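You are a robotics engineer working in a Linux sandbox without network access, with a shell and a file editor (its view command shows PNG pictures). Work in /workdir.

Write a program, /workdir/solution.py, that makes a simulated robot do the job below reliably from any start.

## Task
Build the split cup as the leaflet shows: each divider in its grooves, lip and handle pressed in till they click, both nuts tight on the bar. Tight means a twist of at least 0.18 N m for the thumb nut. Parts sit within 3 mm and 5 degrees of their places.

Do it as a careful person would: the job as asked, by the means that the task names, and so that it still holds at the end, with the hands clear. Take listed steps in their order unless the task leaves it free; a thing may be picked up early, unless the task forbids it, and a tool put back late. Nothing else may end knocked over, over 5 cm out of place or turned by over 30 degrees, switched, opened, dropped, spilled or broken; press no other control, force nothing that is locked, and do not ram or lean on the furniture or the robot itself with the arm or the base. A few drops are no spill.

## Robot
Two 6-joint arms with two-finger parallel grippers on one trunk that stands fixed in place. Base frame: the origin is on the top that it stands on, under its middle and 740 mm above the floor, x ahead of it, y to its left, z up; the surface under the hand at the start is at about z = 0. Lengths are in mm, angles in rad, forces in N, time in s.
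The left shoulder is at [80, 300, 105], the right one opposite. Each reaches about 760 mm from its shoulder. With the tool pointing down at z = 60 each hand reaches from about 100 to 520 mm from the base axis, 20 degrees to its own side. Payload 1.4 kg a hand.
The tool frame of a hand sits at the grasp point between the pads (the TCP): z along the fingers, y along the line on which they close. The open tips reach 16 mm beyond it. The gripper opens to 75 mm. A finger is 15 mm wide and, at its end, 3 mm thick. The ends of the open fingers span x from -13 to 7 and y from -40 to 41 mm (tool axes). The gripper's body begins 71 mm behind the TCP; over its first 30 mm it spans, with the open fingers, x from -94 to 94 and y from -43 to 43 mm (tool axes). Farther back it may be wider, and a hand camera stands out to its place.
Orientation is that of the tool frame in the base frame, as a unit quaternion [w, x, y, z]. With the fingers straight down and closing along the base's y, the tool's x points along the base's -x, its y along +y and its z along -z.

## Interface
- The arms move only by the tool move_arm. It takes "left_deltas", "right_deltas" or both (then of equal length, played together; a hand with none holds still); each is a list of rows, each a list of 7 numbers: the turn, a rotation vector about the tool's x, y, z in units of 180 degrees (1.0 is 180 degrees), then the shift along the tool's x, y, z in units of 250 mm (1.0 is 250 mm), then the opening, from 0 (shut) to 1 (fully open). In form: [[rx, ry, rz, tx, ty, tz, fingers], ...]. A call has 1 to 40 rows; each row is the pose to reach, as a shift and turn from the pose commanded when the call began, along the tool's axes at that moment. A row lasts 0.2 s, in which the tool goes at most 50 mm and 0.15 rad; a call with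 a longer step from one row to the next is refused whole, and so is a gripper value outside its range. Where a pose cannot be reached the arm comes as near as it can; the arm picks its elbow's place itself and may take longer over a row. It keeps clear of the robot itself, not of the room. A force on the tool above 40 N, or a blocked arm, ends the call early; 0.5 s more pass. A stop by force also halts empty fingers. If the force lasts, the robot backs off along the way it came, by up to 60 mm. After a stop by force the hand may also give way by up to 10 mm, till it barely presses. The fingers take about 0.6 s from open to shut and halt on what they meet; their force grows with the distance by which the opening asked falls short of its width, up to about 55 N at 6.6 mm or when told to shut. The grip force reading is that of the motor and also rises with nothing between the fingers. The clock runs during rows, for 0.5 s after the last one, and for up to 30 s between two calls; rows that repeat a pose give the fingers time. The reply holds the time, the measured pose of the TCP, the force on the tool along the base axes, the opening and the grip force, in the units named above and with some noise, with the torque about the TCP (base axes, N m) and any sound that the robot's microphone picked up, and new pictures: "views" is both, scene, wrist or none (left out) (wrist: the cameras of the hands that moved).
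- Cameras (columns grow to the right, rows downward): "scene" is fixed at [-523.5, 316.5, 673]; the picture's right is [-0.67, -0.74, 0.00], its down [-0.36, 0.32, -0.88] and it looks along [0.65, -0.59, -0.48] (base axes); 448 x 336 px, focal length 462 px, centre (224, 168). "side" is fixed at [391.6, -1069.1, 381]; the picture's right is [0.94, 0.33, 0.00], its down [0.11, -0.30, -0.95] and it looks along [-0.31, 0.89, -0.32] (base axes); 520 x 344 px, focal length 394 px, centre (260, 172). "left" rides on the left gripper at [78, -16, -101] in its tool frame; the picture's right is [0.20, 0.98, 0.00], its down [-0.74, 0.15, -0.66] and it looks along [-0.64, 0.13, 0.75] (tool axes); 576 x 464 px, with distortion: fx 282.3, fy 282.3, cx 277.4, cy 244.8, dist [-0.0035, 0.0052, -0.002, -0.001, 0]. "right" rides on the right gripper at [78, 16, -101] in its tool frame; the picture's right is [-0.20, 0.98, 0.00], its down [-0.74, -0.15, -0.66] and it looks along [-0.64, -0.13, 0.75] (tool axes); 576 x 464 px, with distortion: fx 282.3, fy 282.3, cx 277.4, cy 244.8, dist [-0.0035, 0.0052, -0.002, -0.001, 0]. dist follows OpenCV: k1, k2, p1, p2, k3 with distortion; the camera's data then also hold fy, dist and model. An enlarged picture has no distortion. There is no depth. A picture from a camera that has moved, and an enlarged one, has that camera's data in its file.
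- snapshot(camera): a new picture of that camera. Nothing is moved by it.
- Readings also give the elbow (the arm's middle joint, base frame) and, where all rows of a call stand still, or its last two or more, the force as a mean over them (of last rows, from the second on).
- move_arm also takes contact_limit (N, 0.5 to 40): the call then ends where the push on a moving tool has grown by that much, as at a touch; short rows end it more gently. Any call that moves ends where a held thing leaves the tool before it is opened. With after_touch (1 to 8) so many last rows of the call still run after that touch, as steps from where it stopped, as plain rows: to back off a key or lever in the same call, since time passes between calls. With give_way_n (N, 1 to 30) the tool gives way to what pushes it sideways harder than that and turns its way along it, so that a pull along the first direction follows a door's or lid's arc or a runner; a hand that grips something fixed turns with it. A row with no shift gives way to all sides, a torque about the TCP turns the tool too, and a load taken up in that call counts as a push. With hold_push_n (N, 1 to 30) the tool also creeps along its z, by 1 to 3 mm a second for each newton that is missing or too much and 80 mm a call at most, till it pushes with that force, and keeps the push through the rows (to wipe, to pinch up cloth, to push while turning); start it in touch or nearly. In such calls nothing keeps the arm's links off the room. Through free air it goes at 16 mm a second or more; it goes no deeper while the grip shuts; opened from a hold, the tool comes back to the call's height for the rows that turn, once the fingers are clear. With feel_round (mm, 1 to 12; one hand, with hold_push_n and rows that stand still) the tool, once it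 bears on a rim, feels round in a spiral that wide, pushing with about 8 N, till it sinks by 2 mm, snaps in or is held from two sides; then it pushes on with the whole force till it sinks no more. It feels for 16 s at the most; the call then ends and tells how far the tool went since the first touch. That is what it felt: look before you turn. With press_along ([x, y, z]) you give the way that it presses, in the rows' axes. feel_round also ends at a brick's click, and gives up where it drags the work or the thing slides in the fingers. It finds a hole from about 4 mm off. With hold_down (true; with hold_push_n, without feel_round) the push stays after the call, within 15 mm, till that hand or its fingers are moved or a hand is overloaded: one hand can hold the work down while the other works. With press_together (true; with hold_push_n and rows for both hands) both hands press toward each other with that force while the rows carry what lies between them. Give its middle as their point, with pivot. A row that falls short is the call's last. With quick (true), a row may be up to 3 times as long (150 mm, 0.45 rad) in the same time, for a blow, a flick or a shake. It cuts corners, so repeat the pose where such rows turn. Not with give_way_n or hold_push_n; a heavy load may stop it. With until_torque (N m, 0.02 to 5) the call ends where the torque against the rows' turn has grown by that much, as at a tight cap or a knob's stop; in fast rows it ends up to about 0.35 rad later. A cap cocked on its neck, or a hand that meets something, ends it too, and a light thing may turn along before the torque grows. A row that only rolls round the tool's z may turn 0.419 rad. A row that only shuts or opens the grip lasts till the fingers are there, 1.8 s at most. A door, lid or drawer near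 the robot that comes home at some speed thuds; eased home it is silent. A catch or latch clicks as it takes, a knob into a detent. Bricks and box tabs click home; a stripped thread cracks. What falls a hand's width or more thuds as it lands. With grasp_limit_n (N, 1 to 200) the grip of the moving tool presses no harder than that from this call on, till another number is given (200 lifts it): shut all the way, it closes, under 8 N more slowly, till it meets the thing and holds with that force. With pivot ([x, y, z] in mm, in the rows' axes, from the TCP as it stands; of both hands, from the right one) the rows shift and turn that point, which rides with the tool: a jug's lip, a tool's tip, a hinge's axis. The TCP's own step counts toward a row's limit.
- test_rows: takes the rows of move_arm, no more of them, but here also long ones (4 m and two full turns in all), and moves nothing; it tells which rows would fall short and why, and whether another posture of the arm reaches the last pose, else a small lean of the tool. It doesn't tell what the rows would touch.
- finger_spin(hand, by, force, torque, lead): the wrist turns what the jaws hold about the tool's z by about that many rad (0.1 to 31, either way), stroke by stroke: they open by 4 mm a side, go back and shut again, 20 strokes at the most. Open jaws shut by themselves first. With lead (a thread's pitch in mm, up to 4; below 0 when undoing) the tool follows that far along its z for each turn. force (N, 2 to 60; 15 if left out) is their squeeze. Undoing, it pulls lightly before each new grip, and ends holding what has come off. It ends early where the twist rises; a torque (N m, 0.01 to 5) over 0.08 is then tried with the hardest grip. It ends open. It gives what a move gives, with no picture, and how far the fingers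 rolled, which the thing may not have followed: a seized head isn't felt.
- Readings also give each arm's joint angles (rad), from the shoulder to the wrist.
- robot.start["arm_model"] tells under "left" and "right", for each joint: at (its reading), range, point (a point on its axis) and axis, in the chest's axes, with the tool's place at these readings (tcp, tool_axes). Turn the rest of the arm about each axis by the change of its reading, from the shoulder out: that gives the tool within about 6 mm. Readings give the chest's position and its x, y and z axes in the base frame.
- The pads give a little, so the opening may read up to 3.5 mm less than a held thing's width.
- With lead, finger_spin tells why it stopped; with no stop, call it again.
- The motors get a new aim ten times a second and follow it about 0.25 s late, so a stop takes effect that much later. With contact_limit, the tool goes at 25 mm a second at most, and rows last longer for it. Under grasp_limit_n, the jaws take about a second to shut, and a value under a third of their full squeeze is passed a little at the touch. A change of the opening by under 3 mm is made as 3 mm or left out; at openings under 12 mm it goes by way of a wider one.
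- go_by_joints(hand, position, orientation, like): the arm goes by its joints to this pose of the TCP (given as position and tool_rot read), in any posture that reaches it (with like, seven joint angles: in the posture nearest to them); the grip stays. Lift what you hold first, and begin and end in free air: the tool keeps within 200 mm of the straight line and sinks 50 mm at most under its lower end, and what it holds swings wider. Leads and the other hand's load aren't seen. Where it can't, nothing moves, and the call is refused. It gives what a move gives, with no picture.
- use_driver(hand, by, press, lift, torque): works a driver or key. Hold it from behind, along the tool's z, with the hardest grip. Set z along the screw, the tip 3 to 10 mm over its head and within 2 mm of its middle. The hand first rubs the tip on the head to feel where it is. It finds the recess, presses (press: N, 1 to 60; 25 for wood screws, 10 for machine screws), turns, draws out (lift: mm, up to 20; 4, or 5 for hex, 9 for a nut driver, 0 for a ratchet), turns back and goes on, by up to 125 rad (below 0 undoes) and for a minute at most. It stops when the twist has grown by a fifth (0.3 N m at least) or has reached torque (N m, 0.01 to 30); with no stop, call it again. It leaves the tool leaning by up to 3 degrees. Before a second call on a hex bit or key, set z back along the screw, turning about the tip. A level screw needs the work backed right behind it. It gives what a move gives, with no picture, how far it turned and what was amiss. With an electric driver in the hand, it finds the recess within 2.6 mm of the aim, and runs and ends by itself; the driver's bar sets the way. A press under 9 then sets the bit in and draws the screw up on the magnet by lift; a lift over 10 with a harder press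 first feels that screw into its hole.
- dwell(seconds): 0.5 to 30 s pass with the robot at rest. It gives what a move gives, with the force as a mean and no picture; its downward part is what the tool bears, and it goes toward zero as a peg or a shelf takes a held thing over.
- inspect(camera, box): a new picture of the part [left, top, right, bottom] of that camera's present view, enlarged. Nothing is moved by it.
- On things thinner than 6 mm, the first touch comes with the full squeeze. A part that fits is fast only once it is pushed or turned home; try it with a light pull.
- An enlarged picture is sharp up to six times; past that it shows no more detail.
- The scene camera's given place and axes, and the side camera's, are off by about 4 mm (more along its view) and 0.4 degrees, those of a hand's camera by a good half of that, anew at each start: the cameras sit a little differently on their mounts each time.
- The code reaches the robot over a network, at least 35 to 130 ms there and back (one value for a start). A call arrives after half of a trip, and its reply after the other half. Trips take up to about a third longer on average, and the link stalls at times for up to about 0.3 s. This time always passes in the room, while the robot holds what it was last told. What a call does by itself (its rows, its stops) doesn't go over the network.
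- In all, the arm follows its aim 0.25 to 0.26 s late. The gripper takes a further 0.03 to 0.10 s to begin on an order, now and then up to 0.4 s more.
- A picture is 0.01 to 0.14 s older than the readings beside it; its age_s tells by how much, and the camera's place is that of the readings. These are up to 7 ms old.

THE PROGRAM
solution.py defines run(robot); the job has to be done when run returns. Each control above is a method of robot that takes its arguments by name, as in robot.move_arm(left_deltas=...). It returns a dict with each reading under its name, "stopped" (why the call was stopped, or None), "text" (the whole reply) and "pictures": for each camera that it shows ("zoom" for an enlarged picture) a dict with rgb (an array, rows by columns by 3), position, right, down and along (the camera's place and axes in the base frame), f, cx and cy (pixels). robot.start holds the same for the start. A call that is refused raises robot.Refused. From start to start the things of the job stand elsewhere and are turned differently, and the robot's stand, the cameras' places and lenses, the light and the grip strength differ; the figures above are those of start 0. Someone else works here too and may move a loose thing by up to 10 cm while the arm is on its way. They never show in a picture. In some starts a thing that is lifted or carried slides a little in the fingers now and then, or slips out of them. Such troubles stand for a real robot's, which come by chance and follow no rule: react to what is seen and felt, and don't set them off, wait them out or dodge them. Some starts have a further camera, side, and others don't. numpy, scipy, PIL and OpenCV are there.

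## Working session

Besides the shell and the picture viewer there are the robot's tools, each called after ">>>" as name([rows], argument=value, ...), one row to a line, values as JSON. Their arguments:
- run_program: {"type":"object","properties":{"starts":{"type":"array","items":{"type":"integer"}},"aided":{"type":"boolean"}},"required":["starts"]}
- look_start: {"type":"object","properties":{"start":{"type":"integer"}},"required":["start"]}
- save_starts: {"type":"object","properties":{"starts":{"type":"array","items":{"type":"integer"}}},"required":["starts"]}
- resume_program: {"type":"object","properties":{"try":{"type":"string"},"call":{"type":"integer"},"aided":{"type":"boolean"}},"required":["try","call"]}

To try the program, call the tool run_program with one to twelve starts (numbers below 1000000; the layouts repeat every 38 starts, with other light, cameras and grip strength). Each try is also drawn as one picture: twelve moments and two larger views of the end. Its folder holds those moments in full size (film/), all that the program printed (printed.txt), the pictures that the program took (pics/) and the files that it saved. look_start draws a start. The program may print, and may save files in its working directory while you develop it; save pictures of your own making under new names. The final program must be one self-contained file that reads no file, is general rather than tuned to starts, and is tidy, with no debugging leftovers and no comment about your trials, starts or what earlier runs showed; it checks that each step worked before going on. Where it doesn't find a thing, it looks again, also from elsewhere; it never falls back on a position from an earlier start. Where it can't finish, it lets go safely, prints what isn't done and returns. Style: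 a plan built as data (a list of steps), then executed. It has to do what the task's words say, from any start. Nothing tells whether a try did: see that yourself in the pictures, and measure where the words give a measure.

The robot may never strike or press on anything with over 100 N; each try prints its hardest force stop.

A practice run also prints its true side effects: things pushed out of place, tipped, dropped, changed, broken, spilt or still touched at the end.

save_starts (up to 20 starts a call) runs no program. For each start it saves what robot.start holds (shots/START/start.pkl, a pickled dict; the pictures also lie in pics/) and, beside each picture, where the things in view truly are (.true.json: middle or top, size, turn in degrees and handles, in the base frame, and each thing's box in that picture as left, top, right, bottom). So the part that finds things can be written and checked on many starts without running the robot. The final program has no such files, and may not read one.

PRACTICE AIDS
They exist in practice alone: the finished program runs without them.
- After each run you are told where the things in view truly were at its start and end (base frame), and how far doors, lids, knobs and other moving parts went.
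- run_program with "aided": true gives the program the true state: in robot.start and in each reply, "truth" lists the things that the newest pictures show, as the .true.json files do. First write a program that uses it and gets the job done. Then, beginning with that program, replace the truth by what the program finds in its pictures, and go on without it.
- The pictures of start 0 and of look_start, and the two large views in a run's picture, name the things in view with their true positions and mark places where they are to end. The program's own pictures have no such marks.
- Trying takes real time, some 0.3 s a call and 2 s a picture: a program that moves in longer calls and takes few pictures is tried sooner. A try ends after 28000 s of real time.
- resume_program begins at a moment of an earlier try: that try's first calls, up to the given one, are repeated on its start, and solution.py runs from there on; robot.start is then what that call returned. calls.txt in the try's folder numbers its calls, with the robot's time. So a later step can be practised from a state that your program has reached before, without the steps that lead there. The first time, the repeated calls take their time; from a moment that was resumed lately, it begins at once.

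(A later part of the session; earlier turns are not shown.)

```bash
cd /workdir && cat src/parts.py src/bench.py
```

```text
from survey import *

# ---------------------------------------------------------------- the parts, and how each is handled


@dataclass(eq=False)
class Kind:
    """A kind of part. Poses and points are in the part's own axes."""
    name: str
    shape: Shape
    home: str          # what holds it to begin with
    turns: tuple       # turns about its z (degrees) that leave it looking the same
    holds: list        # poses in which the hand may take it
    width: float       # of what lies between the fingers
    opening: float     # of the fingers while they come and go
    feet: list         # points that go in first
    travel: float      # from the first touch down to its seat
    entry: float       # how far past the first touch it is sure to be started
    play: tuple        # how far it may lie from where it is thought to rest (mm, degrees)

    @property
    def started(self):
        return self.travel - self.entry


@dataclass(eq=False)
class Seat:
    """A place for a part: a pose in the axes of a fixture or of the table."""
    holder: str
    rest: np.ndarray


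@dataclass(eq=False)
class Part:
    """A part, and its pose in the axes of what holds it: a fixture, the table or the hand."""
    kind: Kind
    holder: str
    rest: np.ndarray
    source: Seat = None         # where it was taken from
    gripped: np.ndarray = None  # its pose in the hand when it was taken, or last slid
    failed_holds: tuple = ()    # poses in which the hand didn't get hold of it
    missing: bool = False       # it has left the place where it was last seen
    fitted: bool = False


def pinch(y, z, lean=0):
    """The hand closing along x with its tips at (0, y, z), leaning toward its camera (degrees)."""
    return shifted(0, y, z) @ turned(x=lean) @ pointing_down((0, 0, TIP), 90)


def divider_kind(name, shape):
    end = shape.corners[:, 1].max()
    return Kind(f"{name} divider", shape, "rack", (0, 180), [pinch(-7, 50)], 2.3, 14, [(0, end, 0), (0, -end, 0)],
                RIM - FLOOR, 5, (1, 2, 1, 0.7, 1.5, 0.7))


WIDE_DIVIDER, MEDIUM_DIVIDER = divider_kind("wide", WIDE), divider_kind("medium", MEDIUM)
NARROW_DIVIDER = divider_kind("narrow", NARROW)
DIVIDERS = (WIDE_DIVIDER, MEDIUM_DIVIDER, MEDIUM_DIVIDER, NARROW_DIVIDER, NARROW_DIVIDER)
POURING_LIP = Kind("lip", LIP, "stand", (0,),
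                   [pinch(-3, 28, 15), *(turned(z=180) @ pinch(-1, 28.5, lean) for lean in (-8, -15, -22))],
                   40.5, 52, [(10, 0, 0), (-10, 0, 0)], 21, 5, (1, 1, 1, 2, 1, 1))
CUP_HANDLE = Kind("handle", HANDLE, "stand", (0,), [pinch(1, 28.5, lean) for lean in (12, 22)],
                  15.3, 27, [(4, 0, 0), (-4, 0, 0)], 25, 5, (1, 1, 1, 2, 1, 1))
CLAMP_BAR = Kind("bar", BAR, "table", (0, 180),
                 [pinch(y, 2, lean) for lean in (0, 15, 30) for y in (-9, 6, -24, 20, -38, 33, 46, -52, 58)],
                 21.7, 33, [(0, STUD_X, 0), (0, -STUD_X, 0)], STUD_TOP - POST_TOP, 5, (3, 3, 1.5, 0.7, 0.7, 3))
THUMB_NUT = Kind("nut", NUT, "table", tuple(range(0, 360, 30)), [pinch(-3, 4)], 28.1, 39, [(0, 0, 0)],
                 STUD_TOP - POST_TOP - BAR_HEIGHT, -1.2, (3, 3, 1.5, 0.7, 0.7, 8))
FIXTURES = {"cup": CUP, "rack": RACK, "stand": STAND}
FIXTURE_SEARCHES = {"cup": (CUP, range(0, 360, 3)), "rack": (FULL_RACK, range(0, 180, 3)),
                    "stand": (FULL_STAND, range(0, 360, 4))}
from parts import *

# ---------------------------------------------------------------- knowing what stands where

CARRY_HEIGHT = 140.0
SEEN = 0.6


def levelled(place):
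    return shifted(*place[:2, 3]) @ turned(z=heading_of(place))


def likely_places(shape, headings, views, centre=None):
    """Where on the table the views may show a shape, the likeliest place first."""
    matches, places = [], []
    for view in views:
        middle, radius = (view.ground_point(view.pictures[0].centre, 0), 330) if centre is None else (centre, 130)
        for guess in view.search(shape, np.eye(4), middle, radius, headings, 3):
            match = view.locate(shape, guess.place, (3, 3, 1.5, 0.7, 0.7, headings.step), reach=0, tries=1)
            matches.append(Match(match.place, match.quality * guess.quality))
    for match in sorted(matches, key=lambda match: -match.quality):
        if all(np.linalg.norm((match.place - place)[:2, 3]) > 12 for place in places):
            places.append(match.place)
    return places


class Bench:
    """The fixtures and parts found so far, each where it was last seen."""

    def __init__(self, arm):
        self.arm = arm
        self.views = []
        self.frames = {"table": np.eye(4)}
        self.parts = []
        self.moved = set()

    def frame(self, holder):
        return self.arm.pose if holder == "hand" else self.frames[holder]

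    def place(self, part):
        return self.frame(part.holder) @ part.rest

    def hand_over(self, part, holder, place=None):
        part.rest, part.holder = inverse(self.frame(holder)) @ (self.place(part) if place is None else place), holder

    @property
    def held(self):
        return next((part for part in self.parts if part.holder == "hand"), None)

    def things(self, without=None):
        fixtures = [(shape, self.frames[name]) for name, shape in FIXTURES.items() if name in self.frames and name != without]
        return fixtures + [(part.kind.shape, self.place(part)) for part in self.parts if part is not without and not part.missing]

    # ---- getting about

    def lowest_point(self):
        """The lowest point of the hand or of what it holds, in the tool's axes."""
        return self.held.rest[:3, 3] if self.held else np.array([0, 0, TIP])

    def aloft(self, target):
        """A pose straight over the target, from which the hand and its load pass over everything."""
        points = np.array([(0, 0, TIP), *(apply(self.held.rest, self.held.kind.shape.corners) if self.held else ())])
        return shifted(z=max(0.0, CARRY_HEIGHT - apply(target, points)[:, 2].min())) @ target

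    def rise(self):
        self.arm.glide(self.aloft(self.arm.goal_pose), self.lowest_point(), 12)
        if self.arm.adrift:
            self.arm.anchor()

    def travel(self, target, opening=None):
        """Go up, across and down to a pose."""
        self.rise()
        self.arm.swing_to(self.arm.reachable_joints(self.aloft(target), self.lowest_point()), opening)
        self.arm.lower(target, self.lowest_point())

    # ---- looking

    def sight_fixture(self, view, name, learn=False):
        calibration, shape = self.arm.calibration, FIXTURES[name]
        match = view.locate(shape, calibration.place(name), (2, 2, 2, 0.6, 0.6, 0.6), self.things(name))
        dbg("  fixture", name, match.quality, g6(self.frames[name] @ pose(shape.middle), match.place @ pose(shape.middle)))  #DBG
        if match.quality < 0.45:
            self.moved.add(name)
            raise Trouble(f"the {name} isn't where it was")
        seen = inverse(view.camera) @ match.place
        if learn:
            calibration.learn(name, shape, view, match.place)
        self.frames[name] = calibration.posed(view).camera @ seen

    def sight_resting(self, view, part, reach=5):
        """Whether the view shows the part about where it was thought to rest."""
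        play = (0.7, 1, 2, 1.5, 0.7, part.kind.play[5]) if part.holder == "cup" else part.kind.play
        match = view.locate(part.kind.shape, self.place(part), play, self.things(part), reach)
        dbg("  resting", part.kind.name, match.quality, g6(self.place(part), match.place))  #DBG
        if match.quality > SEEN:
            self.hand_over(part, part.holder, match.place)
        return match.quality > SEEN

    def sight_held(self, view, part):
        """Whether the view shows the part between the fingers, where it may have slid."""
        shape, expected, blockers = part.kind.shape, self.arm.pose @ part.gripped, self.things(part)
        firm, loose = (0.3, 0.7, 0.7, 0.7, 0.3, 0.3), (0.12, 8, 12, 8, 0.12, 8 if part.kind is THUMB_NUT else 0.12)
        match = view.locate(shape, expected, firm, blockers, reach=0, tries=1)
        slid = best_of(view.fit(shape, expected @ shifted(0, y, z), loose, blockers, (4, 2.5, 1.5, 1, 0.5), expected)
                       for y in (-8, 0, 8) for z in (7, 0, -7, -14, -21))
        slid = view.fit(shape, slid.place, loose, blockers, (1, 0.5, 0.3), expected)
        dbg("  held", part.kind.name, match.quality, t6(expected, match.place), "slid", slid.quality, t6(expected, slid.place))  #DBG
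        strayed = np.linalg.norm(apply(match.place, shape.middle) - apply(expected, shape.middle)) > 1.5
        if slid.quality > max(match.quality + (-0.02 if strayed else 0.06), SEEN):
            match, part.gripped = slid, inverse(self.arm.pose) @ slid.place
            dbg("  SLID")  #DBG
        if match.quality > SEEN:
            self.hand_over(part, "hand", match.place)
        return match.quality > SEEN

    def look_over(self, place, turn):
        """A whole picture from high over a place, along its x axis turned by that much (degrees) or the other way."""
        bearing = self.arm.chain.bearing(place[:3, 3])
        heading = bearing + (heading_of(place) + turn - bearing + 90) % 180 - 90
        self.travel(self.aloft(pointing_down((*place[:2, 3], SURVEY_HEIGHT), heading) @ shifted(30)), 0 if self.held else 3)
        self.arm.come_to_rest()
        self.views.append(self.arm.look())
        return self.views[-1]

    def find(self, name, shape, headings, last_seen=None):
        """A close view of a shape that rests on the table, and its place. Looks round anew if need be."""
        across = 90 * (np.ptp(shape.corners[:, 0]) > np.ptp(shape.corners[:, 1]))
        others = self.things(name)

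        def candidates(*arguments):
            return [place for place in likely_places(shape, headings, *arguments)
                    if all(np.linalg.norm((place - other)[:2, 3]) > 18 for _, other in others)][:2]

        if last_seen is not None:
            self.views = [self.look_over(last_seen, across)]
        for ring in (None, *SURVEY_RINGS):
            if ring:
                self.rise()
                self.views = look_round(self.arm, *ring, max(SURVEY_HEIGHT, CARRY_HEIGHT + self.lowest_point()[2]))
            for rough in candidates(self.views):
                sightings = []
                for place in candidates([self.look_over(rough, across)], rough[:3, 3]):
                    view = self.arm.look(apply(place, shape.corners))
                    match = view.locate(shape, place, (3, 3, 2, 0.7, 0.7, headings.step), others)
                    in_view = view.pictures[0].holds(apply(inverse(view.camera) @ match.place, shape.points)).mean()
                    dbg("  find", name, match.quality, in_view, match.place[:3, 3], heading_of(match.place))  #DBG
                    sightings.append((match.quality * in_view, view, match.place))
                quality, view, place = max(sightings, key=lambda sighting: sighting[0], default=(0, None, None))
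                if quality > SEEN:
                    return view, place
        raise Trouble(f"the {name} isn't to be seen")

    def find_fixture(self, name):
        view, place = self.find(name, *FIXTURE_SEARCHES[name], self.frames.get(name))
        if name in self.frames:
            self.arm.calibration.forget(name)
            if name == "rack" and place[:3, 0] @ self.frames[name][:3, 0] < 0:
                place = place @ turned(z=180)
        seen = inverse(view.camera) @ place
        self.arm.calibration.learn(name, FIXTURES[name], view, place)
        self.frames[name] = self.arm.calibration.posed(view).camera @ seen
        self.moved.discard(name)
        return view

    def find_loose(self, kind, last_seen=None):
        span, step = 360 // len(kind.turns), 2 if len(kind.turns) <= 2 else 10
        return self.find(kind.name, kind.shape, range(0, span, step), last_seen)[1]

    # ---- room for the hand

    def seen_bare(self, spots):
        """Which spots on the table some view shows to be bare."""
        bare = np.zeros(len(spots), bool)
        for view in self.views:
            picture, seen = view.pictures[0], apply(inverse(view.camera), spots)
            table = np.median(picture.rgb[:picture.size[1] // 2:4, ::4], axis=(0, 1))
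            shade = sample(picture.rgb, picture.project(seen)[None])[0] / table
            plain = (np.ptp(shade, axis=1) < 0.2 * shade.mean(1)) & (shade.mean(1) > 0.45)
            bare |= plain & picture.holds(seen) & view.unblocked(spots)
        return bare

    def room_round(self, points, without=None):
        return np.min([shape.distance(apply(inverse(place), points)) for shape, place in self.things(without)], axis=0)

    def room_for_hand(self, hand, opening, part):
        solid = hand_shape(opening, with_camera=True)
        robot = [(TRUNK, np.eye(4)), (SHOULDER, pose(self.arm.chain.foot))]
        edges = np.vstack([apply(place, shape.points) for shape, place in self.things(part) + robot])
        return min(solid.distance(apply(inverse(hand), edges)).min(), self.room_round(apply(hand, solid.corners), part).min())

    def crowding(self, hand, part):
        """How much the hand, about to take a part, is hemmed in by known things and by unknown ones."""
        body = apply(hand, [(x, y, -68) for x in np.linspace(-100, 100, 13) for y in (-50, -30, 0, 30, 50)])
        spots = body * [1, 1, 0]
        unknown = (body[:, 2] < CARRY_HEIGHT) & (self.room_round(spots + [0, 0, 3]) > 12) & ~self.seen_bare(spots)
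        room = self.room_for_hand(hand, part.kind.opening, part)
        return unknown.sum() + 3 * max(0, 8 - room) + 100 * (room < 0)

    def way_out(self, part):
        """A shift that lifts a held part just off the table and takes it from under what overhangs it."""
        points, best = apply(self.place(part), part.kind.shape.points[::3]), (-np.inf, None)
        for distance, direction in [(0, 0), *product((15, 30, 45, 60), range(0, 360, 30))]:
            shift = apply(turned(z=direction), (distance, 0, 7))
            rising = np.vstack([points + shift + [0, 0, z] for z in range(0, 110, 12)])
            room = min(self.room_round(rising, part).min(),
                       *(self.room_for_hand(pose(shift * share) @ self.arm.pose, round(self.arm.opening), part) for share in (0.5, 1)))
            if room > best[0] + 1:
                best = room, shift
            if room > 6:
                break
        dbg("  way out", *best)  #DBG
        return best[1]
```

```bash
cd /workdir && cat src/job.py src/plan.py
```

```text
from bench import *

# ---------------------------------------------------------------- taking stock


def find_cup(bench):
    bench.views = survey(bench.arm)
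    calibrate(bench.arm, bench.views)
    bench.frames["cup"] = bench.arm.calibration.place("cup")


def find_dividers(bench):
    slots = [shifted(x, 0, BOARD_TOP) for x in RACK_SLOTS]
    view = bench.find_fixture("rack")
    rack, evidence = bench.frames["rack"], np.zeros((5, 5))
    for i, slot in enumerate(slots):
        blockers = [(RACK, rack)] + [(NARROW, rack @ other) for other in slots if other is not slot]
        for j, kind in enumerate(DIVIDERS):
            match = view.locate(kind.shape, rack @ slot, kind.play, blockers, reach=3)
            evidence[i, j] = (match.quality - 0.4) * match.length
    dbg(evidence[:, ::2].T)  #DBG
    bench.parts += [Part(DIVIDERS[j], "rack", slots[i]) for i, j in zip(*linear_sum_assignment(evidence, maximize=True))]


def find_lip_and_handle(bench):
    bench.find_fixture("stand")
    bench.parts += [Part(POURING_LIP, "stand", LIP_IN_STAND), Part(CUP_HANDLE, "stand", HANDLE_IN_STAND)]


def find_on_table(bench, kind):
    bench.parts.append(Part(kind, "table", bench.find_loose(kind)))


def find_again(bench, part, seat):
    """Look for a part that was moved or has slipped from the fingers."""
    kind, last_seen = part.kind, bench.place(part)
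    for guess in (seat, part.source):
        if guess and guess.holder != "table" and np.linalg.norm((bench.place(guess) - last_seen)[:2, 3]) < 25:
            trial = Part(kind, guess.holder, guess.rest)
            hover(bench, trial, choose_hold(bench, trial, seat), 50)
            if look_at(bench, trial, trial.holder):
                part.holder, part.rest, part.missing = trial.holder, trial.rest, False
                return
    part.rest, part.holder, part.missing = bench.find_loose(kind, last_seen), "table", False


# ---------------------------------------------------------------- taking a part


def awkwardness(arm, target):
    """How ill a pose suits the arm: a wrist that is rolled far, or can't bend far enough."""
    joints = arm.joints_for(target)
    if joints is None or abs(joints[5]) > arm.chain.high[5] - 0.06:
        return np.inf
    lean = np.linalg.norm(gap_between(arm.calibration.hand(joints), target)[3:])
    return (joints[5] / 1.6) ** 4 + np.degrees(lean)


def facing(bench, part, seat):
    """Of the turns of a seat that are all the same to the held part, the one that suits the arm best."""
    return min((Seat(seat.holder, seat.rest @ turned(z=turn)) for turn in part.kind.turns),
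               key=lambda choice: awkwardness(bench.arm, hand_for(bench, part, choice, 0)))


def choose_hold(bench, part, seat):
    """The hold that suits best both where the part lies and where it is to go."""
    choices = []
    at_seat = [min(awkwardness(bench.arm, bench.place(seat) @ turned(z=turn) @ hold) for turn in part.kind.turns)
               for hold in part.kind.holds]
    for turn in part.kind.turns:
        for rank, hold in enumerate(part.kind.holds):
            hand = bench.place(part) @ turned(z=turn) @ hold
            failures = sum(np.abs(gap_between(hand, other) / [15, 15, 15, 0.2, 0.2, 0.7]).max() < 1 for other in part.failed_holds)
            cost = 0.5 * rank + 10 * failures + 0.3 * at_seat[rank] + awkwardness(bench.arm, hand) + bench.crowding(hand, part)
            choices.append((cost, turn, hold))
    cost, turn, hold = min(choices, key=lambda choice: choice[0])
    dbg("  holds", np.array([choice[0] for choice in choices]), "heading", heading_of(bench.place(part) @ turned(z=turn + 90)))  #DBG
    if cost > 100:
        raise Trouble(f"the {part.kind.name} leaves the hand no room")
    part.rest = part.rest @ turned(z=turn)
    return hold


def look_at(bench, part, fixture, learn=False):
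    """Bring the places of a part and of the fixture at it up to date. Tells whether the part was seen."""
    subjects = [apply(bench.place(part), part.kind.shape.points)]
    if fixture in FIXTURES:
        subjects.append(apply(bench.frames[fixture], FIXTURES[fixture].points))
    view = bench.arm.look(*subjects)
    wide = replace(view, pictures=view.pictures[::-1])
    if part.holder == "hand" and not bench.sight_held(view, part):
        return False
    if fixture in FIXTURES:
        bench.sight_fixture(wide, fixture, learn)
    return part.holder == "hand" or bench.sight_resting(bench.arm.calibration.posed(view), part)


def hover(bench, part, hold, clearance):
    """Bring the open fingers over a part, that far above its top. Tells how far they are above their hold."""
    height = part.kind.shape.corners[:, 2].max() - apply(hold, (0, 0, TIP))[2] + clearance
    bench.travel(shifted(z=height) @ bench.place(part) @ hold, part.kind.opening)
    bench.arm.come_to_rest()
    return height


def check_resting(bench, part, learn=False):
    part.missing = not look_at(bench, part, part.holder, learn)
    if part.missing:
        raise Trouble(f"the {part.kind.name} isn't where it was")


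def check_held(bench, part, fixture=None, learn=False):
    if not look_at(bench, part, fixture, learn):
        raise Trouble(f"the {part.kind.name} isn't seen between the fingers")


def grips(arm, kind):
    return abs(arm.opening - kind.width) < min(1.8, kind.width / 2)


def close_on(bench, part, hold, opening=0):
    arm, target = bench.arm, bench.place(part) @ hold
    if arm.settle(target, (0, 0, TIP), 0.6) > 2:
        raise Trouble(f"the fingers don't get round the {part.kind.name}")
    arm.set_opening(opening)
    dbg("  grip", arm.opening, g6(target, arm.pose))  #DBG
    if not grips(arm, part.kind):
        raise Trouble(f"the fingers missed the {part.kind.name}")


def take(bench, part, seat):
    """Shut the fingers on a part, without lifting it."""
    arm, hold = bench.arm, choose_hold(bench, part, seat)
    part.failed_holds += (bench.place(part) @ hold,)
    height = hover(bench, part, hold, 14)
    check_resting(bench, part, learn=True)
    target = bench.place(part) @ hold
    arm.settle(shifted(z=height - 8) @ target, (0, 0, TIP), 1)
    arm.lower(target)
    close_on(bench, part, hold)
    part.failed_holds = part.failed_holds[:-1]
    if part.holder != "cup":
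        part.source = Seat(part.holder, part.rest)
    # The pads centre the part between them and square it up.
    offset = twist_of(inverse(arm.pose) @ target) * [1, 0, 1, 0, 1, 0]
    part.holder = "hand"
    part.rest = part.gripped = nudge(offset) @ inverse(hold)
    check_held(bench, part)
    part.gripped = part.rest


def lift(bench, part):
    arm, start = bench.arm, bench.arm.goal_pose
    if bench.place(part)[2, 3] < BOARD_TOP / 2:
        shift = bench.way_out(part)
        arm.glide(shifted(z=shift[2]) @ start, step=4)
        start = pose(shift) @ start
        part.source = Seat("table", shifted(*shift[:2]) @ part.source.rest)
        arm.glide(start, step=6)
    arm.glide(shifted(z=32) @ start, bench.lowest_point(), 6)


# ---------------------------------------------------------------- putting a part in


def hand_for(bench, part, seat, height, aside=(0, 0)):
    """The pose of the hand that holds the part that high over its seat."""
    return bench.place(seat) @ shifted(*aside, height) @ inverse(part.rest)


def off_seat(bench, part, seat):
    """The part's shift (mm) and turn (degrees) from its seat."""
    within = inverse(bench.place(seat)) @ bench.place(part)
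    turn = min((turn_vector(within @ turned(z=turn)) for turn in part.kind.turns), key=np.linalg.norm)
    return within[:3, 3], np.degrees(turn)


def height_over(bench, part, seat):
    return off_seat(bench, part, seat)[0][2]


def sits_in(bench, part, seat, height):
    """Whether the part is in line with its seat, and no higher over it than that."""
    shift, turn = off_seat(bench, part, seat)
    return np.abs(shift[:2]).max() < 2.5 and -4 < shift[2] < height and np.abs(turn[:2]).max() < 4


def line_up(bench, part, seat, aside):
    """Bring the part's feet just over what takes them, and look till they are seen there."""
    for height in (part.kind.travel + 7, *[part.kind.travel + 3.5] * 3):
        bench.arm.settle(hand_for(bench, part, seat, height, aside), apply(part.rest, part.kind.feet), 0.45)
        check_held(bench, part, seat.holder)
        wanted = apply(bench.place(seat) @ shifted(*aside, height), part.kind.feet)
        miss = np.linalg.norm((apply(bench.place(part), part.kind.feet) - wanted)[:, :2], axis=1).max()
        dbg("  lined up", miss, *off_seat(bench, part, seat))  #DBG
        if miss < 0.8 and height < part.kind.travel + 4:
            return


def lead_in(bench, part, seat):
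    """Carry the part to its seat and start it there, trying again a little aside where it catches."""
    arm, kind = bench.arm, part.kind
    bench.travel(hand_for(bench, part, seat, kind.travel + 20))
    arm.come_to_rest()
    check_held(bench, part, seat.holder, learn=True)
    for aside in ((0, 0), (0, 0), (0, 1), (0, -1), (1, 0), (-1, 0), (0, 2), (0, -2)):
        line_up(bench, part, seat, aside)
        arm.glide(hand_for(bench, part, seat, kind.started - 4, aside), bench.lowest_point(), 2)
        dbg("  entered", *off_seat(bench, part, seat), arm.force)  #DBG
        if height_over(bench, part, seat) < kind.started:
            return
    raise Trouble(f"the {kind.name} doesn't go in")


def bring(bench, part, seat):
    """Have the part in hand and started in its seat. Tells the seat as turned to suit the hand."""
    if part is not bench.held:
        take(bench, part, seat)
        if sits_in(bench, part, seat, part.kind.started):
            return min((Seat(seat.holder, seat.rest @ turned(z=turn)) for turn in part.kind.turns),
                       key=lambda choice: -bench.place(choice)[:3, 0] @ bench.place(part)[:3, 0])
        lift(bench, part)
    seat = facing(bench, part, seat)
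    lead_in(bench, part, seat)
    return seat


def let_go(bench, part, seat):
    """Open the fingers, go up, and see that the part sits in its seat."""
    arm = bench.arm
    arm.set_opening(part.kind.width + 7)
    part.holder, part.rest = seat.holder, seat.rest
    arm.glide(shifted(z=50) @ arm.goal_pose, step=8)
    arm.set_opening(part.kind.opening)
    check_resting(bench, part)
    dbg("  SEATED", part.kind.name, *off_seat(bench, part, seat))  #DBG
    if not sits_in(bench, part, seat, 2.5):
        raise Trouble(f"the {part.kind.name} isn't in its place")
    part.rest = seat.rest


def slide_in(bench, part, seat):
    arm, seat = bench.arm, bring(bench, part, seat)
    arm.lower(hand_for(bench, part, seat, 0), bench.lowest_point())
    dbg("  down", *off_seat(bench, part, seat), arm.force)  #DBG
    for force in (5, 10, 15):
        arm.bear_down(force, bench.lowest_point())
        dbg("  pressed", force, *off_seat(bench, part, seat), arm.force)  #DBG
        if height_over(bench, part, seat) < 1.5:
            break
    arm.bear_down(1, bench.lowest_point())
    let_go(bench, part, seat)


def set_down(bench, part, place):
    """Lower the held part onto the table, by feel alone, and let it go."""
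    arm = bench.arm
    bench.travel(shifted(z=20) @ place @ inverse(part.rest))
    for height in range(18, -3, -3):
        arm.glide(shifted(z=height) @ place @ inverse(part.rest), bench.lowest_point())
        if (arm.pose - arm.goal_pose)[2, 3] > 3:
            break
    arm.set_opening(part.kind.opening)
    bench.hand_over(part, "table", place)
    bench.rise()


def put_back(bench):
    part = bench.held
    if part and part.source.holder == "table":
        set_down(bench, part, part.source.rest)
    elif part:
        slide_in(bench, part, part.source)


def click_in(bench, part, seat):
    arm, seat = bench.arm, bring(bench, part, seat)
    arm.lower(hand_for(bench, part, seat, 0.5), bench.lowest_point())
    dbg("  down", *off_seat(bench, part, seat), arm.force)  #DBG
    for force in (9, 14, 19, 24, 28, 32):
        arm.bear_down(force, bench.lowest_point())
        dbg("  pressed", force, *off_seat(bench, part, seat), arm.force)  #DBG
        arm.bear_down(2, bench.lowest_point())
        if arm.heard("snap", "click"):
            break
    let_go(bench, part, seat)
    if not arm.heard("snap", "click"):
        raise Trouble(f"the {part.kind.name} hasn't clicked")


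# ---------------------------------------------------------------- screwing a nut on

STROKE = 210.0       # degrees
THREAD_PITCH = 1.25
LIGHT_SQUEEZE = 3.0  # mm short of the nut's width: the fingers slip before the thread can suffer
# Twists as read from the wrist's wind-up (N m); up to 0.15 of that may be friction.
SNUG, ENOUGH, TIGHT = 0.17, 0.36, 0.55


def turn_about(arm, axis, hold, start, end, sink=0.0):
    """Take the hand clockwise down the thread, from one angle to another (degrees). Tells the twist it then bears."""
    goals = [arm.goal]
    for angle in np.linspace(start, end, int(abs(end - start) / 7.1) + 2)[1:]:
        place = axis @ shifted(z=-sink - THREAD_PITCH * angle / 360) @ turned(z=-angle)
        goals.append(arm.reachable_joints(place @ hold, inverse(hold)[:3, 3], goals[-1]))
    arm.play(goals[1:])
    twist = (arm.goal - arm.joints)[-1] * JOINT_STIFFNESS[-1]
    dbg("   turn", end, twist, t6(place @ hold, arm.pose), arm.torque[2], arm.opening, arm.reply["right_grip_force"])  #DBG
    return twist


def stroke(bench, part, seat):
    """Turn the gripped nut till the wrist or the thread ends, let go and turn back. Tells whether it is tight."""
    arm, kind, height = bench.arm, part.kind, height_over(bench, part, seat)
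    axis = bench.place(seat) @ shifted(z=height)
    hold, angle, twist, strained, tight = inverse(axis) @ arm.pose, 0.0, 0.0, 0.0, False
    while angle < STROKE and not tight:
        opening, step = (0, 1.2) if twist > SNUG else (kind.width - LIGHT_SQUEEZE, 21 if height < 2 else 70)
        if opening != arm.asked_opening:
            arm.set_opening(opening)
        start, angle = angle, min(angle + step, STROKE)
        twist = turn_about(arm, axis, hold, start, angle, sink=2 * (height > kind.travel - 1))
        strained += step * (twist > ENOUGH)
        tight = twist > TIGHT or strained > 20
    eased = angle - np.degrees(twist / JOINT_STIFFNESS[-1])
    turn_about(arm, axis, hold, angle, eased)
    arm.set_opening(kind.opening)
    bench.hand_over(part, "cup", axis @ shifted(z=-THREAD_PITCH * angle / 360))
    turn_about(arm, axis, hold, eased, 0)
    arm.come_to_rest()
    return tight


def screw_on(bench, part, seat):
    arm, kind, hold = bench.arm, part.kind, part.kind.holds[0]
    heading = arm.chain.bearing(bench.place(seat)[:3, 3]) + STROKE / 2 - 90
    seat = Seat(seat.holder, seat.rest @ turned(z=heading - heading_of(bench.place(seat))))
    if part.holder == "cup":
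        part.rest = seat.rest @ shifted(z=height_over(bench, part, seat))
        hover(bench, part, hold, 10)
        check_resting(bench, part)
    else:
        if part is not bench.held:
            take(bench, part, seat)
            lift(bench, part)
        lead_in(bench, part, seat)
        bench.hand_over(part, "cup")
    for count in range(18):
        if arm.asked_opening:
            part.rest = seat.rest @ shifted(z=height_over(bench, part, seat))
            close_on(bench, part, hold, kind.width - LIGHT_SQUEEZE)
        tight = stroke(bench, part, seat)
        check_resting(bench, part)
        dbg("  NUT", count, *off_seat(bench, part, seat), truth("nut", "cup"))  #DBG
        if tight and sits_in(bench, part, seat, 2):
            return
    raise Trouble(f"the {kind.name} doesn't come tight")
from job import *

# ---------------------------------------------------------------- the plan

ATTEMPTS = 6


@dataclass
class Step:
    aim: str
    action: callable
    arguments: tuple = ()


def fit(bench, kind, method, rest):
    """Put a part of that kind on the cup."""
    part, seat = next(part for part in bench.parts if part.kind is kind and not part.fitted), Seat("cup", rest)
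    for name in sorted(bench.moved):
        bench.find_fixture(name)
    if part.missing:
        find_again(bench, part, seat)
    method(bench, part, seat)
    part.fitted = True


def groove(number):
    return shifted(number * GROOVE_PITCH, 0, FLOOR)


def stud(side):
    return shifted(side * STUD_X, 0, POST_TOP + BAR_HEIGHT)


PLAN = [
    Step("find the cup", find_cup),
    Step("find the dividers", find_dividers),
    Step("slide in the wide divider", fit, (WIDE_DIVIDER, slide_in, groove(0))),
    Step("slide in the first medium divider", fit, (MEDIUM_DIVIDER, slide_in, groove(1))),
    Step("slide in the second medium divider", fit, (MEDIUM_DIVIDER, slide_in, groove(-1))),
    Step("slide in the first narrow divider", fit, (NARROW_DIVIDER, slide_in, groove(2))),
    Step("slide in the second narrow divider", fit, (NARROW_DIVIDER, slide_in, groove(-2))),
    Step("find the lip and the handle", find_lip_and_handle),
    Step("click in the lip", fit, (POURING_LIP, click_in, shifted(0, -63.9, 50.2))),
    Step("click in the handle", fit, (CUP_HANDLE, click_in, shifted(0, 67.1, 47))),
    Step("find the bar", find_on_table, (CLAMP_BAR,)),
    Step("lay the bar over the studs", fit, (CLAMP_BAR, slide_in, shifted(z=POST_TOP) @ turned(z=90))),
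    Step("find the first nut", find_on_table, (THUMB_NUT,)),
    Step("find the second nut", find_on_table, (THUMB_NUT,)),
    Step("screw the first nut tight", fit, (THUMB_NUT, screw_on, stud(1))),
    Step("screw the second nut tight", fit, (THUMB_NUT, screw_on, stud(-1))),
]


def recover(bench):
    """After a trouble: keep hold of a part that is still in hand, else open the fingers; then go up."""
    arm, part = bench.arm, bench.held
    arm.come_to_rest()
    if part and not grips(arm, part.kind):
        bench.hand_over(part, "table")
        part.missing = True
    if not bench.held and arm.asked_opening == 0:
        arm.set_opening(arm.opening + 9)
    bench.rise()


def carry_out(bench, step):
    """Try a step till it has worked. Tells whether it has."""
    bench.arm.sounds.clear()
    for attempt in range(ATTEMPTS):
        dbg("STEP", step.aim, attempt)  #DBG
        try:
            if attempt:
                recover(bench)
            if attempt in (2, 4):
                put_back(bench)
            step.action(bench, *step.arguments)
            return True
        except Trouble as trouble:
            print(f"Trying to {step.aim}: {trouble}.")
            dbg("TROUBLE", trouble); trouble_pictures(bench)  #DBG
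    return False


def stand_clear(bench):
    bench.travel(pointing_down(bench.arm.chain.around(-40, 205, SURVEY_HEIGHT), -40))


CLOSING = [Step("put back what is in hand", put_back), Step("take the hand clear", stand_clear)]


def run(robot):
    bench = Bench(Arm(robot))
    remaining = list(PLAN)
    while remaining and carry_out(bench, remaining[0]):
        remaining.pop(0)
    for step in [Step("free the hand", recover)] * bool(remaining) + CLOSING:
        carry_out(bench, step)
    print("Not done: " + "; ".join(step.aim for step in remaining) + "." if remaining else "The split cup is built.")
```

```bash
cd /workdir && cat src/vision.py src/survey.py
```

```text
from models import *

# ---------------------------------------------------------------- finding shapes in pictures

EDGE_DIRECTIONS = 8


class Picture:
    """A picture with its lens. Points are given in the camera's axes."""

    def __init__(self, data):
        self.rgb = np.ascontiguousarray(data["rgb"], np.uint8)
        self.size = np.array(self.rgb.shape[1::-1])
        self.focal = np.array([data["f"], data.get("fy", data["f"])])
        self.centre = np.array([data["cx"], data["cy"]]) - 0.5
        self.distortion = data.get("dist")
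        self.tones = cv2.GaussianBlur(20 * np.sqrt(self.rgb.astype(np.float32) + 10), (0, 0), 0.6)
        self.slopes = slope_tensor(self.tones)
        self.grain = max(1.5, 1.8 * np.sqrt(np.quantile(self.slopes[::4, ::4, ::2].sum(-1), 0.35)))

    def project(self, points):
        flat = points[..., :2] / np.maximum(points[..., 2:], 1)
        if self.distortion is not None:
            k1, k2, p1, p2, k3 = self.distortion
            x, y = flat[..., 0].clip(-2, 2), flat[..., 1].clip(-2, 2)
            r = x * x + y * y
            flat = flat * (1 + r * (k1 + r * (k2 + r * k3)))[..., None] + np.stack(
                [2 * p1 * x * y + p2 * (r + 2 * x * x), p1 * (r + 2 * y * y) + 2 * p2 * x * y], -1)
        return flat * self.focal + self.centre

    def ray(self, pixel):
        return unit(np.r_[(np.asarray(pixel) - self.centre) / self.focal, 1])

    def holds(self, points, border=3):
        pixels = self.project(points)
        return (points[..., 2] > 20) & ((pixels > border) & (pixels < self.size - 1 - border)).all(-1)

    def nearest_edges(self, pixels, normals, reach):
        """How far along each normal the likeliest edge lies (pixels), and whether there is one."""
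        steps = np.arange(-np.ceil(2.5 * reach) - 1, np.ceil(2.5 * reach) + 2)
        slopes = sample(self.slopes, pixels[:, None] + steps[:, None] * normals[:, None])
        across, along = slopes_for(slopes, normals[:, :1], normals[:, 1:])
        inner = across[:, 1:-1]
        peaks = (inner >= across[:, :-2]) & (inner > across[:, 2:]) & (inner > self.grain)
        peaks &= inner > 1.7 * along[:, 1:-1]
        best = (peaks * np.sqrt(inner) * np.exp(-0.5 * (steps[1:-1] / reach) ** 2)).argmax(1)
        rows = np.arange(len(best))
        before, top, after = (across[rows, best + k] for k in range(3))
        fraction = 0.5 * (before - after) / np.minimum(before - 2 * top + after, -1e-6)
        return steps[best + 1] + fraction.clip(-0.5, 0.5), peaks[rows, best]


def sample(image, pixels):
    return cv2.remap(image, pixels.astype(np.float32), None, cv2.INTER_LINEAR, borderMode=cv2.BORDER_REPLICATE)


def slope_tensor(tones):
    x, y = cv2.Sobel(tones, -1, 1, 0) / 8, cv2.Sobel(tones, -1, 0, 1) / 8
    return np.dstack([(x * x).sum(-1), (x * y).sum(-1), (y * y).sum(-1)])


def slopes_for(tensor, x, y):
    """The change of colour along a direction, and at right angles to it."""
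    across = tensor[..., 0] * x * x + 2 * tensor[..., 1] * x * y + tensor[..., 2] * y * y
    return np.sqrt(across.clip(0)), np.sqrt((tensor[..., 0] + tensor[..., 2] - across).clip(0))


def edge_maps(tensor, strong):
    """For each direction of the normal, how clearly an edge runs near each pixel (0 to 1)."""
    maps = []
    for angle in np.arange(EDGE_DIRECTIONS) * np.pi / EDGE_DIRECTIONS:
        across, along = slopes_for(tensor, float(np.cos(angle)), float(np.sin(angle)))
        clear = ((across - 1.5 * along) / (across + strong)).clip(0).astype(np.float32)
        maps.append(cv2.GaussianBlur(cv2.dilate(clear, np.ones((2, 2), np.uint8)), (0, 0), 1.0))
    return maps


def direction_index(normals):
    return np.round(np.arctan2(normals[:, 1], normals[:, 0]) / np.pi * EDGE_DIRECTIONS).astype(int) % EDGE_DIRECTIONS


@dataclass
class Match:
    """Where a shape was found, and what share of its edges in view showed there."""
    place: np.ndarray
    quality: float = 0.0
    length: int = 0


def best_of(matches):
    return max(matches, key=lambda match: match.quality)


@dataclass
class View:
    """Pictures taken from one pose of the hand. Blockers are pairs of a shape and its place."""
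    pictures: list
    joints: np.ndarray
    opening: float
    hand: np.ndarray = None
    camera: np.ndarray = None
    own_fingers_hide: bool = True
    maps: list = None

    def unblocked(self, points, blockers=()):
        clear = np.ones(len(points), bool)
        grown = [(shape, place, 0.3) for shape, place in blockers]
        if self.own_fingers_hide:
            grown.append((hand_shape(round(self.opening)), self.hand, 0.8))
        for shape, place, margin in grown:
            into = inverse(place)
            clear[clear] = ~shape.hides(apply(into, self.camera[:3, 3]), apply(into, points[clear]), margin)
        return clear

    def showing(self, shape, place, blockers=()):
        chosen = shape.seen_from(apply(inverse(place), self.camera[:3, 3]))
        return chosen[self.unblocked(apply(place, shape.points[chosen]), blockers)]

    def drawn(self, shape, place, chosen, picture):
        """Those of the chosen edge points that fall in the picture, their pixels and normals."""
        seen = inverse(self.camera) @ place
        chosen = chosen[picture.holds(apply(seen, shape.points[chosen]))]
        pixels = picture.project(apply(seen, shape.points[chosen]))
        along = unit(picture.project(apply(seen, shape.points[chosen] + 0.1 * shape.directions[chosen])) - pixels)
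        return chosen, pixels, along[:, ::-1] * [-1, 1]

    def ground_point(self, pixel, height):
        ray = self.camera[:3, :3] @ self.pictures[0].ray(pixel)
        return self.camera[:3, 3] + ray * (height - self.camera[2, 3]) / min(ray[2], -0.05)

    def slide_onto_edges(self, shape, place, reach, blockers=()):
        """The shape moved sideways in the first picture, by up to reach (mm), to where most edges agree."""
        picture = self.pictures[0]
        _, pixels, normals = self.drawn(shape, place, self.showing(shape, place, blockers), picture)
        if len(pixels) < 12:
            return Match(place)
        self.maps = self.maps or edge_maps(picture.slopes, 2 * picture.grain)
        distance = np.linalg.norm(apply(place, shape.middle) - self.camera[:3, 3])
        span = int(reach * picture.focal[0] / distance) + 1
        scores, directions = np.zeros((2 * span + 1, 2 * span + 1)), direction_index(normals)
        for direction in np.unique(directions):
            padded = np.pad(self.maps[direction], span)
            for u, v in pixels[directions == direction].round().astype(int):
                scores += padded[v:v + 2 * span + 1, u:u + 2 * span + 1]
        shift = np.array(np.unravel_index(scores.argmax(), scores.shape))[::-1] - span
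        move = (picture.ray(pixels.mean(0) + shift) - picture.ray(pixels.mean(0))) * distance
        return Match(pose(self.camera[:3, :3] @ move) @ place, scores.max() / len(pixels), len(pixels))

    def fit(self, shape, start, slack, blockers=(), reaches=(2, 1, 0.5), expected=None):
        """Pull a shape onto the edges near it.

        The slack tells how far it may lie from where it is expected: three shifts (mm) and three
        turns about its middle (degrees), in its own axes.
        """
        middle = pose(shape.middle)
        place, expected = start @ middle, (start if expected is None else expected) @ middle
        stiffness = np.diag(np.r_[slack[:3], np.radians(slack[3:])] ** -2.0)
        visible = self.showing(shape, start, blockers)
        for reach in reaches:
            pairs = [self.paired(shape, place @ inverse(middle), visible, picture, reach) for picture in self.pictures]
            points, planes, found, pixel_size = (np.concatenate(column) for column in zip(*pairs))
            if found.sum() < 8:
                return Match(start)
            points, scale = points - shape.middle, np.maximum(0.5 * reach, 0.5 * pixel_size)
            for _ in range(5):
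                seen = inverse(self.camera) @ place
                misses, normals = (apply(seen, points) * planes).sum(1), planes @ seen[:3, :3]
                jacobian = np.c_[normals, np.cross(points, normals)]
                weighted = jacobian.T * (0.2 * found / (scale + misses ** 2 / scale) ** 2)
                pull = stiffness @ twist_of(inverse(place) @ expected) - weighted @ misses
                place = place @ nudge(np.linalg.solve(stiffness + weighted @ jacobian, pull))
        agreeing = found * np.exp(-(misses / np.maximum(0.6, pixel_size)) ** 2)
        return Match(place @ inverse(middle), agreeing.mean(), len(found))

    def paired(self, shape, place, visible, picture, reach):
        """Edge points, each with the plane through the camera in which its edge was seen."""
        chosen, pixels, normals = self.drawn(shape, place, visible, picture)
        if not len(chosen):
            return np.zeros((0, 3)), np.zeros((0, 3)), np.zeros(0, bool), np.zeros(0)
        points = apply(inverse(self.camera) @ place, shape.points[chosen])
        pixel_size = points[:, 2] / picture.focal[0]
        offsets, found = picture.nearest_edges(pixels, normals, max(1.2, reach / pixel_size.mean()))
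        flat = points[:, :2] / points[:, 2:] + normals * offsets[:, None] / picture.focal
        return shape.points[chosen], unit(np.c_[normals, -(normals * flat).sum(1)]), found, pixel_size

    def locate(self, shape, expected, slack, blockers=(), reach=6, tries=4):
        """The best of several fits from places round the expected one."""
        chance = np.random.default_rng(0)
        spread = np.r_[slack[:3], np.radians(slack[3:])]
        middle = pose(shape.middle)
        starts = [expected]
        for attempt in range(tries):
            varied = expected @ middle @ nudge(chance.normal(size=6) * spread * min(attempt, 0.7)) @ inverse(middle)
            starts.append(self.slide_onto_edges(shape, varied, reach, blockers).place if reach else varied)
        best = best_of(self.fit(shape, start, slack, blockers, (2.5, 1.5, 1, 0.5), expected) for start in starts)
        return self.fit(shape, best.place, slack, blockers, (1, 0.5, 0.3), expected)

    def from_above(self, grid, height):
        """The picture laid onto a level plane, and where on that plane it shows anything."""
        points = np.dstack([*grid, np.full_like(grid[0], height)])
        seen = apply(inverse(self.camera), points)
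        valid = self.pictures[0].holds(seen)
        valid[valid] = self.unblocked(points[valid])
        valid = cv2.erode(valid.astype(np.uint8), np.ones((5, 5), np.uint8))
        return sample(self.pictures[0].tones, self.pictures[0].project(seen)), valid

    def search(self, shape, rest, centre, radius, headings, count, step=2.0):
        """Likely places of a shape that rests, turned to any of the headings, near the centre."""
        level = shape.seen_from(apply(inverse(rest), (3, 2, 3000)))
        level = level[np.abs(shape.directions[level] @ rest[2, :3]) < 0.3]
        level = level[np.linspace(0, len(level) - 1, min(len(level), 160)).astype(int)]
        points, directions = apply(rest, shape.points[level]), shape.directions[level] @ rest[:3, :3].T
        layers = np.round(points[:, 2] / 3) * 3
        span, border = int(radius / step), int(np.linalg.norm(points[:, :2], axis=1).max() / step) + 2
        ticks = np.arange(-span - border, span + border + 1) * step
        grid, maps = np.meshgrid(centre[0] + ticks, centre[1] + ticks), {}
        for height in np.unique(layers):
            tones, valid = self.from_above(grid, height)
            maps[height] = edge_maps(slope_tensor(tones) * valid[..., None], 3 * self.pictures[0].grain)
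        best, best_heading = np.zeros((2, 2 * span + 1, 2 * span + 1), np.float32)
        for heading in headings:
            cells = (apply(turned(z=heading), points)[:, :2] / step).round().astype(int) + border
            scores = np.zeros_like(best)
            for (u, v), height, index in zip(cells, layers, direction_index(apply(turned(z=heading + 90), directions))):
                scores += maps[height][index][v:v + 2 * span + 1, u:u + 2 * span + 1]
            best_heading[scores > best] = heading
            best = np.maximum(best, scores)
        matches = []
        while len(matches) < count and best.max() > 0.15 * len(points):
            v, u = np.unravel_index(best.argmax(), best.shape)
            place = shifted(centre[0] + (u - span) * step, centre[1] + (v - span) * step) @ turned(z=best_heading[v, u])
            matches.append(Match(place @ rest, best[v, u] / len(points)))
            cv2.circle(best, (int(u), int(v)), 7, 0, -1)
        return matches


def hue_mask(rgb, low, high, saturation):
    """Pixels with a hue (degrees) in the range and at least that saturation (0 to 1)."""
    hsv = cv2.cvtColor(cv2.GaussianBlur(rgb, (0, 0), 1).astype(np.float32) / 255, cv2.COLOR_RGB2HSV)
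    return ((hsv[..., 0] > low) & (hsv[..., 0] < high) & (hsv[..., 1] > saturation)).astype(np.uint8)
from arm import *

# ---------------------------------------------------------------- getting one's bearings

SURVEY_HEIGHT = 175.0
SURVEY_RINGS = ((205, 0), (170, 90), (320, 0))  # reach, and the camera's heading off the arm's own
SURVEY_BEARINGS = (-70, -42, -14, 14, 42, 70)
TEAL = (160, 215, 0.3)


def teal_patch(view):
    """The width (pixels) of the broadest teal patch in a view, and the spot on the table under it."""
    mask = cv2.morphologyEx(hue_mask(view.pictures[0].rgb, *TEAL), cv2.MORPH_OPEN, np.ones((5, 5), np.uint8))
    mask = cv2.morphologyEx(mask, cv2.MORPH_CLOSE, np.ones((15, 15), np.uint8))
    depth = cv2.distanceTransform(np.pad(mask, 1), cv2.DIST_L2, 5)[1:-1, 1:-1]
    v, u = np.unravel_index(depth.argmax(), depth.shape)
    return 2 * depth.max(), view.ground_point((u, v), 62) * [1, 1, 0]


def first_sight_of_cup(view):
    """The cup in a view whose camera may still be centimetres and degrees off."""
    spot = teal_patch(view)[1]
    ray = unit(spot + [0, 0, 62] - view.camera[:3, 3])
    guesses = [view.slide_onto_edges(CUP, pose(spot + ray * depth) @ turned(z=heading), 20)
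               for heading in range(0, 180, 10) for depth in (-20, -7, 7, 20)]
    rough = best_of(view.fit(CUP, guess.place @ turned(z=flip), (20, 20, 20, 5, 5, 10), reaches=(6, 4, 3, 2, 1))
                    for guess in sorted(guesses, key=lambda match: -match.quality)[:8] for flip in (0, 180))
    return best_of(view.locate(CUP, rough.place @ turned(z=flip), (5, 5, 5, 2.5, 2.5, 2.5), tries=8) for flip in (0, 180))


def look_round(arm, reach, turn, height=SURVEY_HEIGHT):
    views = []
    for bearing in SURVEY_BEARINGS:
        target = pointing_down(arm.chain.around(bearing, reach, height), bearing + turn)
        arm.swing_to(arm.reachable_joints(target), min(3, arm.asked_opening))
        arm.come_to_rest()
        views.append(arm.look())
    return views


def survey(arm):
    """Learn how the camera sits on the hand, and look round the table from above."""
    arm.calibration = Calibration(arm.chain)
    arm.glide(shifted(z=max(5.0, 160 - arm.pose[2, 3])) @ arm.pose)
    arm.anchor()
    quality = 0.0
    for bearing in SURVEY_BEARINGS:
        arm.swing_to(arm.reachable_joints(pointing_down(arm.chain.around(bearing, SURVEY_RINGS[0][0], SURVEY_HEIGHT), bearing)), FULL_OPENING)
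        arm.come_to_rest()
        quality = arm.calibration.learn_mount(arm.look(apply(arm.pose, finger_outline(FULL_OPENING).points)), quality)
        dbg("mount", quality)  #DBG
        if quality > 0.9:
            break
    if quality < 0.6:
        raise Trouble("the hand's camera doesn't show the fingers")
    return look_round(arm, *SURVEY_RINGS[0])


def calibrate(arm, views):
    """Find the cup, and look at it from several sides to learn the arm's errors."""
    calibration = arm.calibration
    for view in sorted(views, key=lambda view: -teal_patch(view)[0])[:3]:
        match = first_sight_of_cup(view)
        dbg("cup first", match.quality, match.place[:3, 3])  #DBG
        if match.quality > 0.5:
            calibration.learn("cup", CUP, view, match.place)
            break
    else:
        raise Trouble("the cup isn't to be seen")
    for turn, back, height, pitch, roll in ((75, 10, 165, 0, 0), (50, 10, 165, 0, -18), (0, 10, 170, -18, 0),
                                            (0, 20, 150, 0, 18), (-55, 0, 160, 12, 0), (-100, 10, 165, 0, 0)):
        centre = calibration.place("cup")[:3, 3]
        heading = turned(z=arm.chain.bearing(centre) + turn)
        target = pose(centre + [0, 0, RIM]) @ heading @ turned(roll, pitch) @ shifted(-back, 0, height - RIM) @ DOWN
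        arm.swing_to(arm.reachable_joints(target))
        arm.come_to_rest()
        view = arm.look(apply(calibration.place("cup"), CUP.points))
        match = view.locate(CUP, calibration.place("cup"), (4, 4, 4, 2, 2, 2), reach=20, tries=6)
        dbg("cup", match.quality, g6(calibration.place("cup") @ shifted(z=70), match.place @ shifted(z=70)))  #DBG
        if match.quality > 0.5:
            calibration.learn("cup", CUP, view, match.place)
    if len(calibration.sightings) < 6:
        raise Trouble("the cup didn't stay in sight")
    for view in views:
        calibration.posed(view)
```

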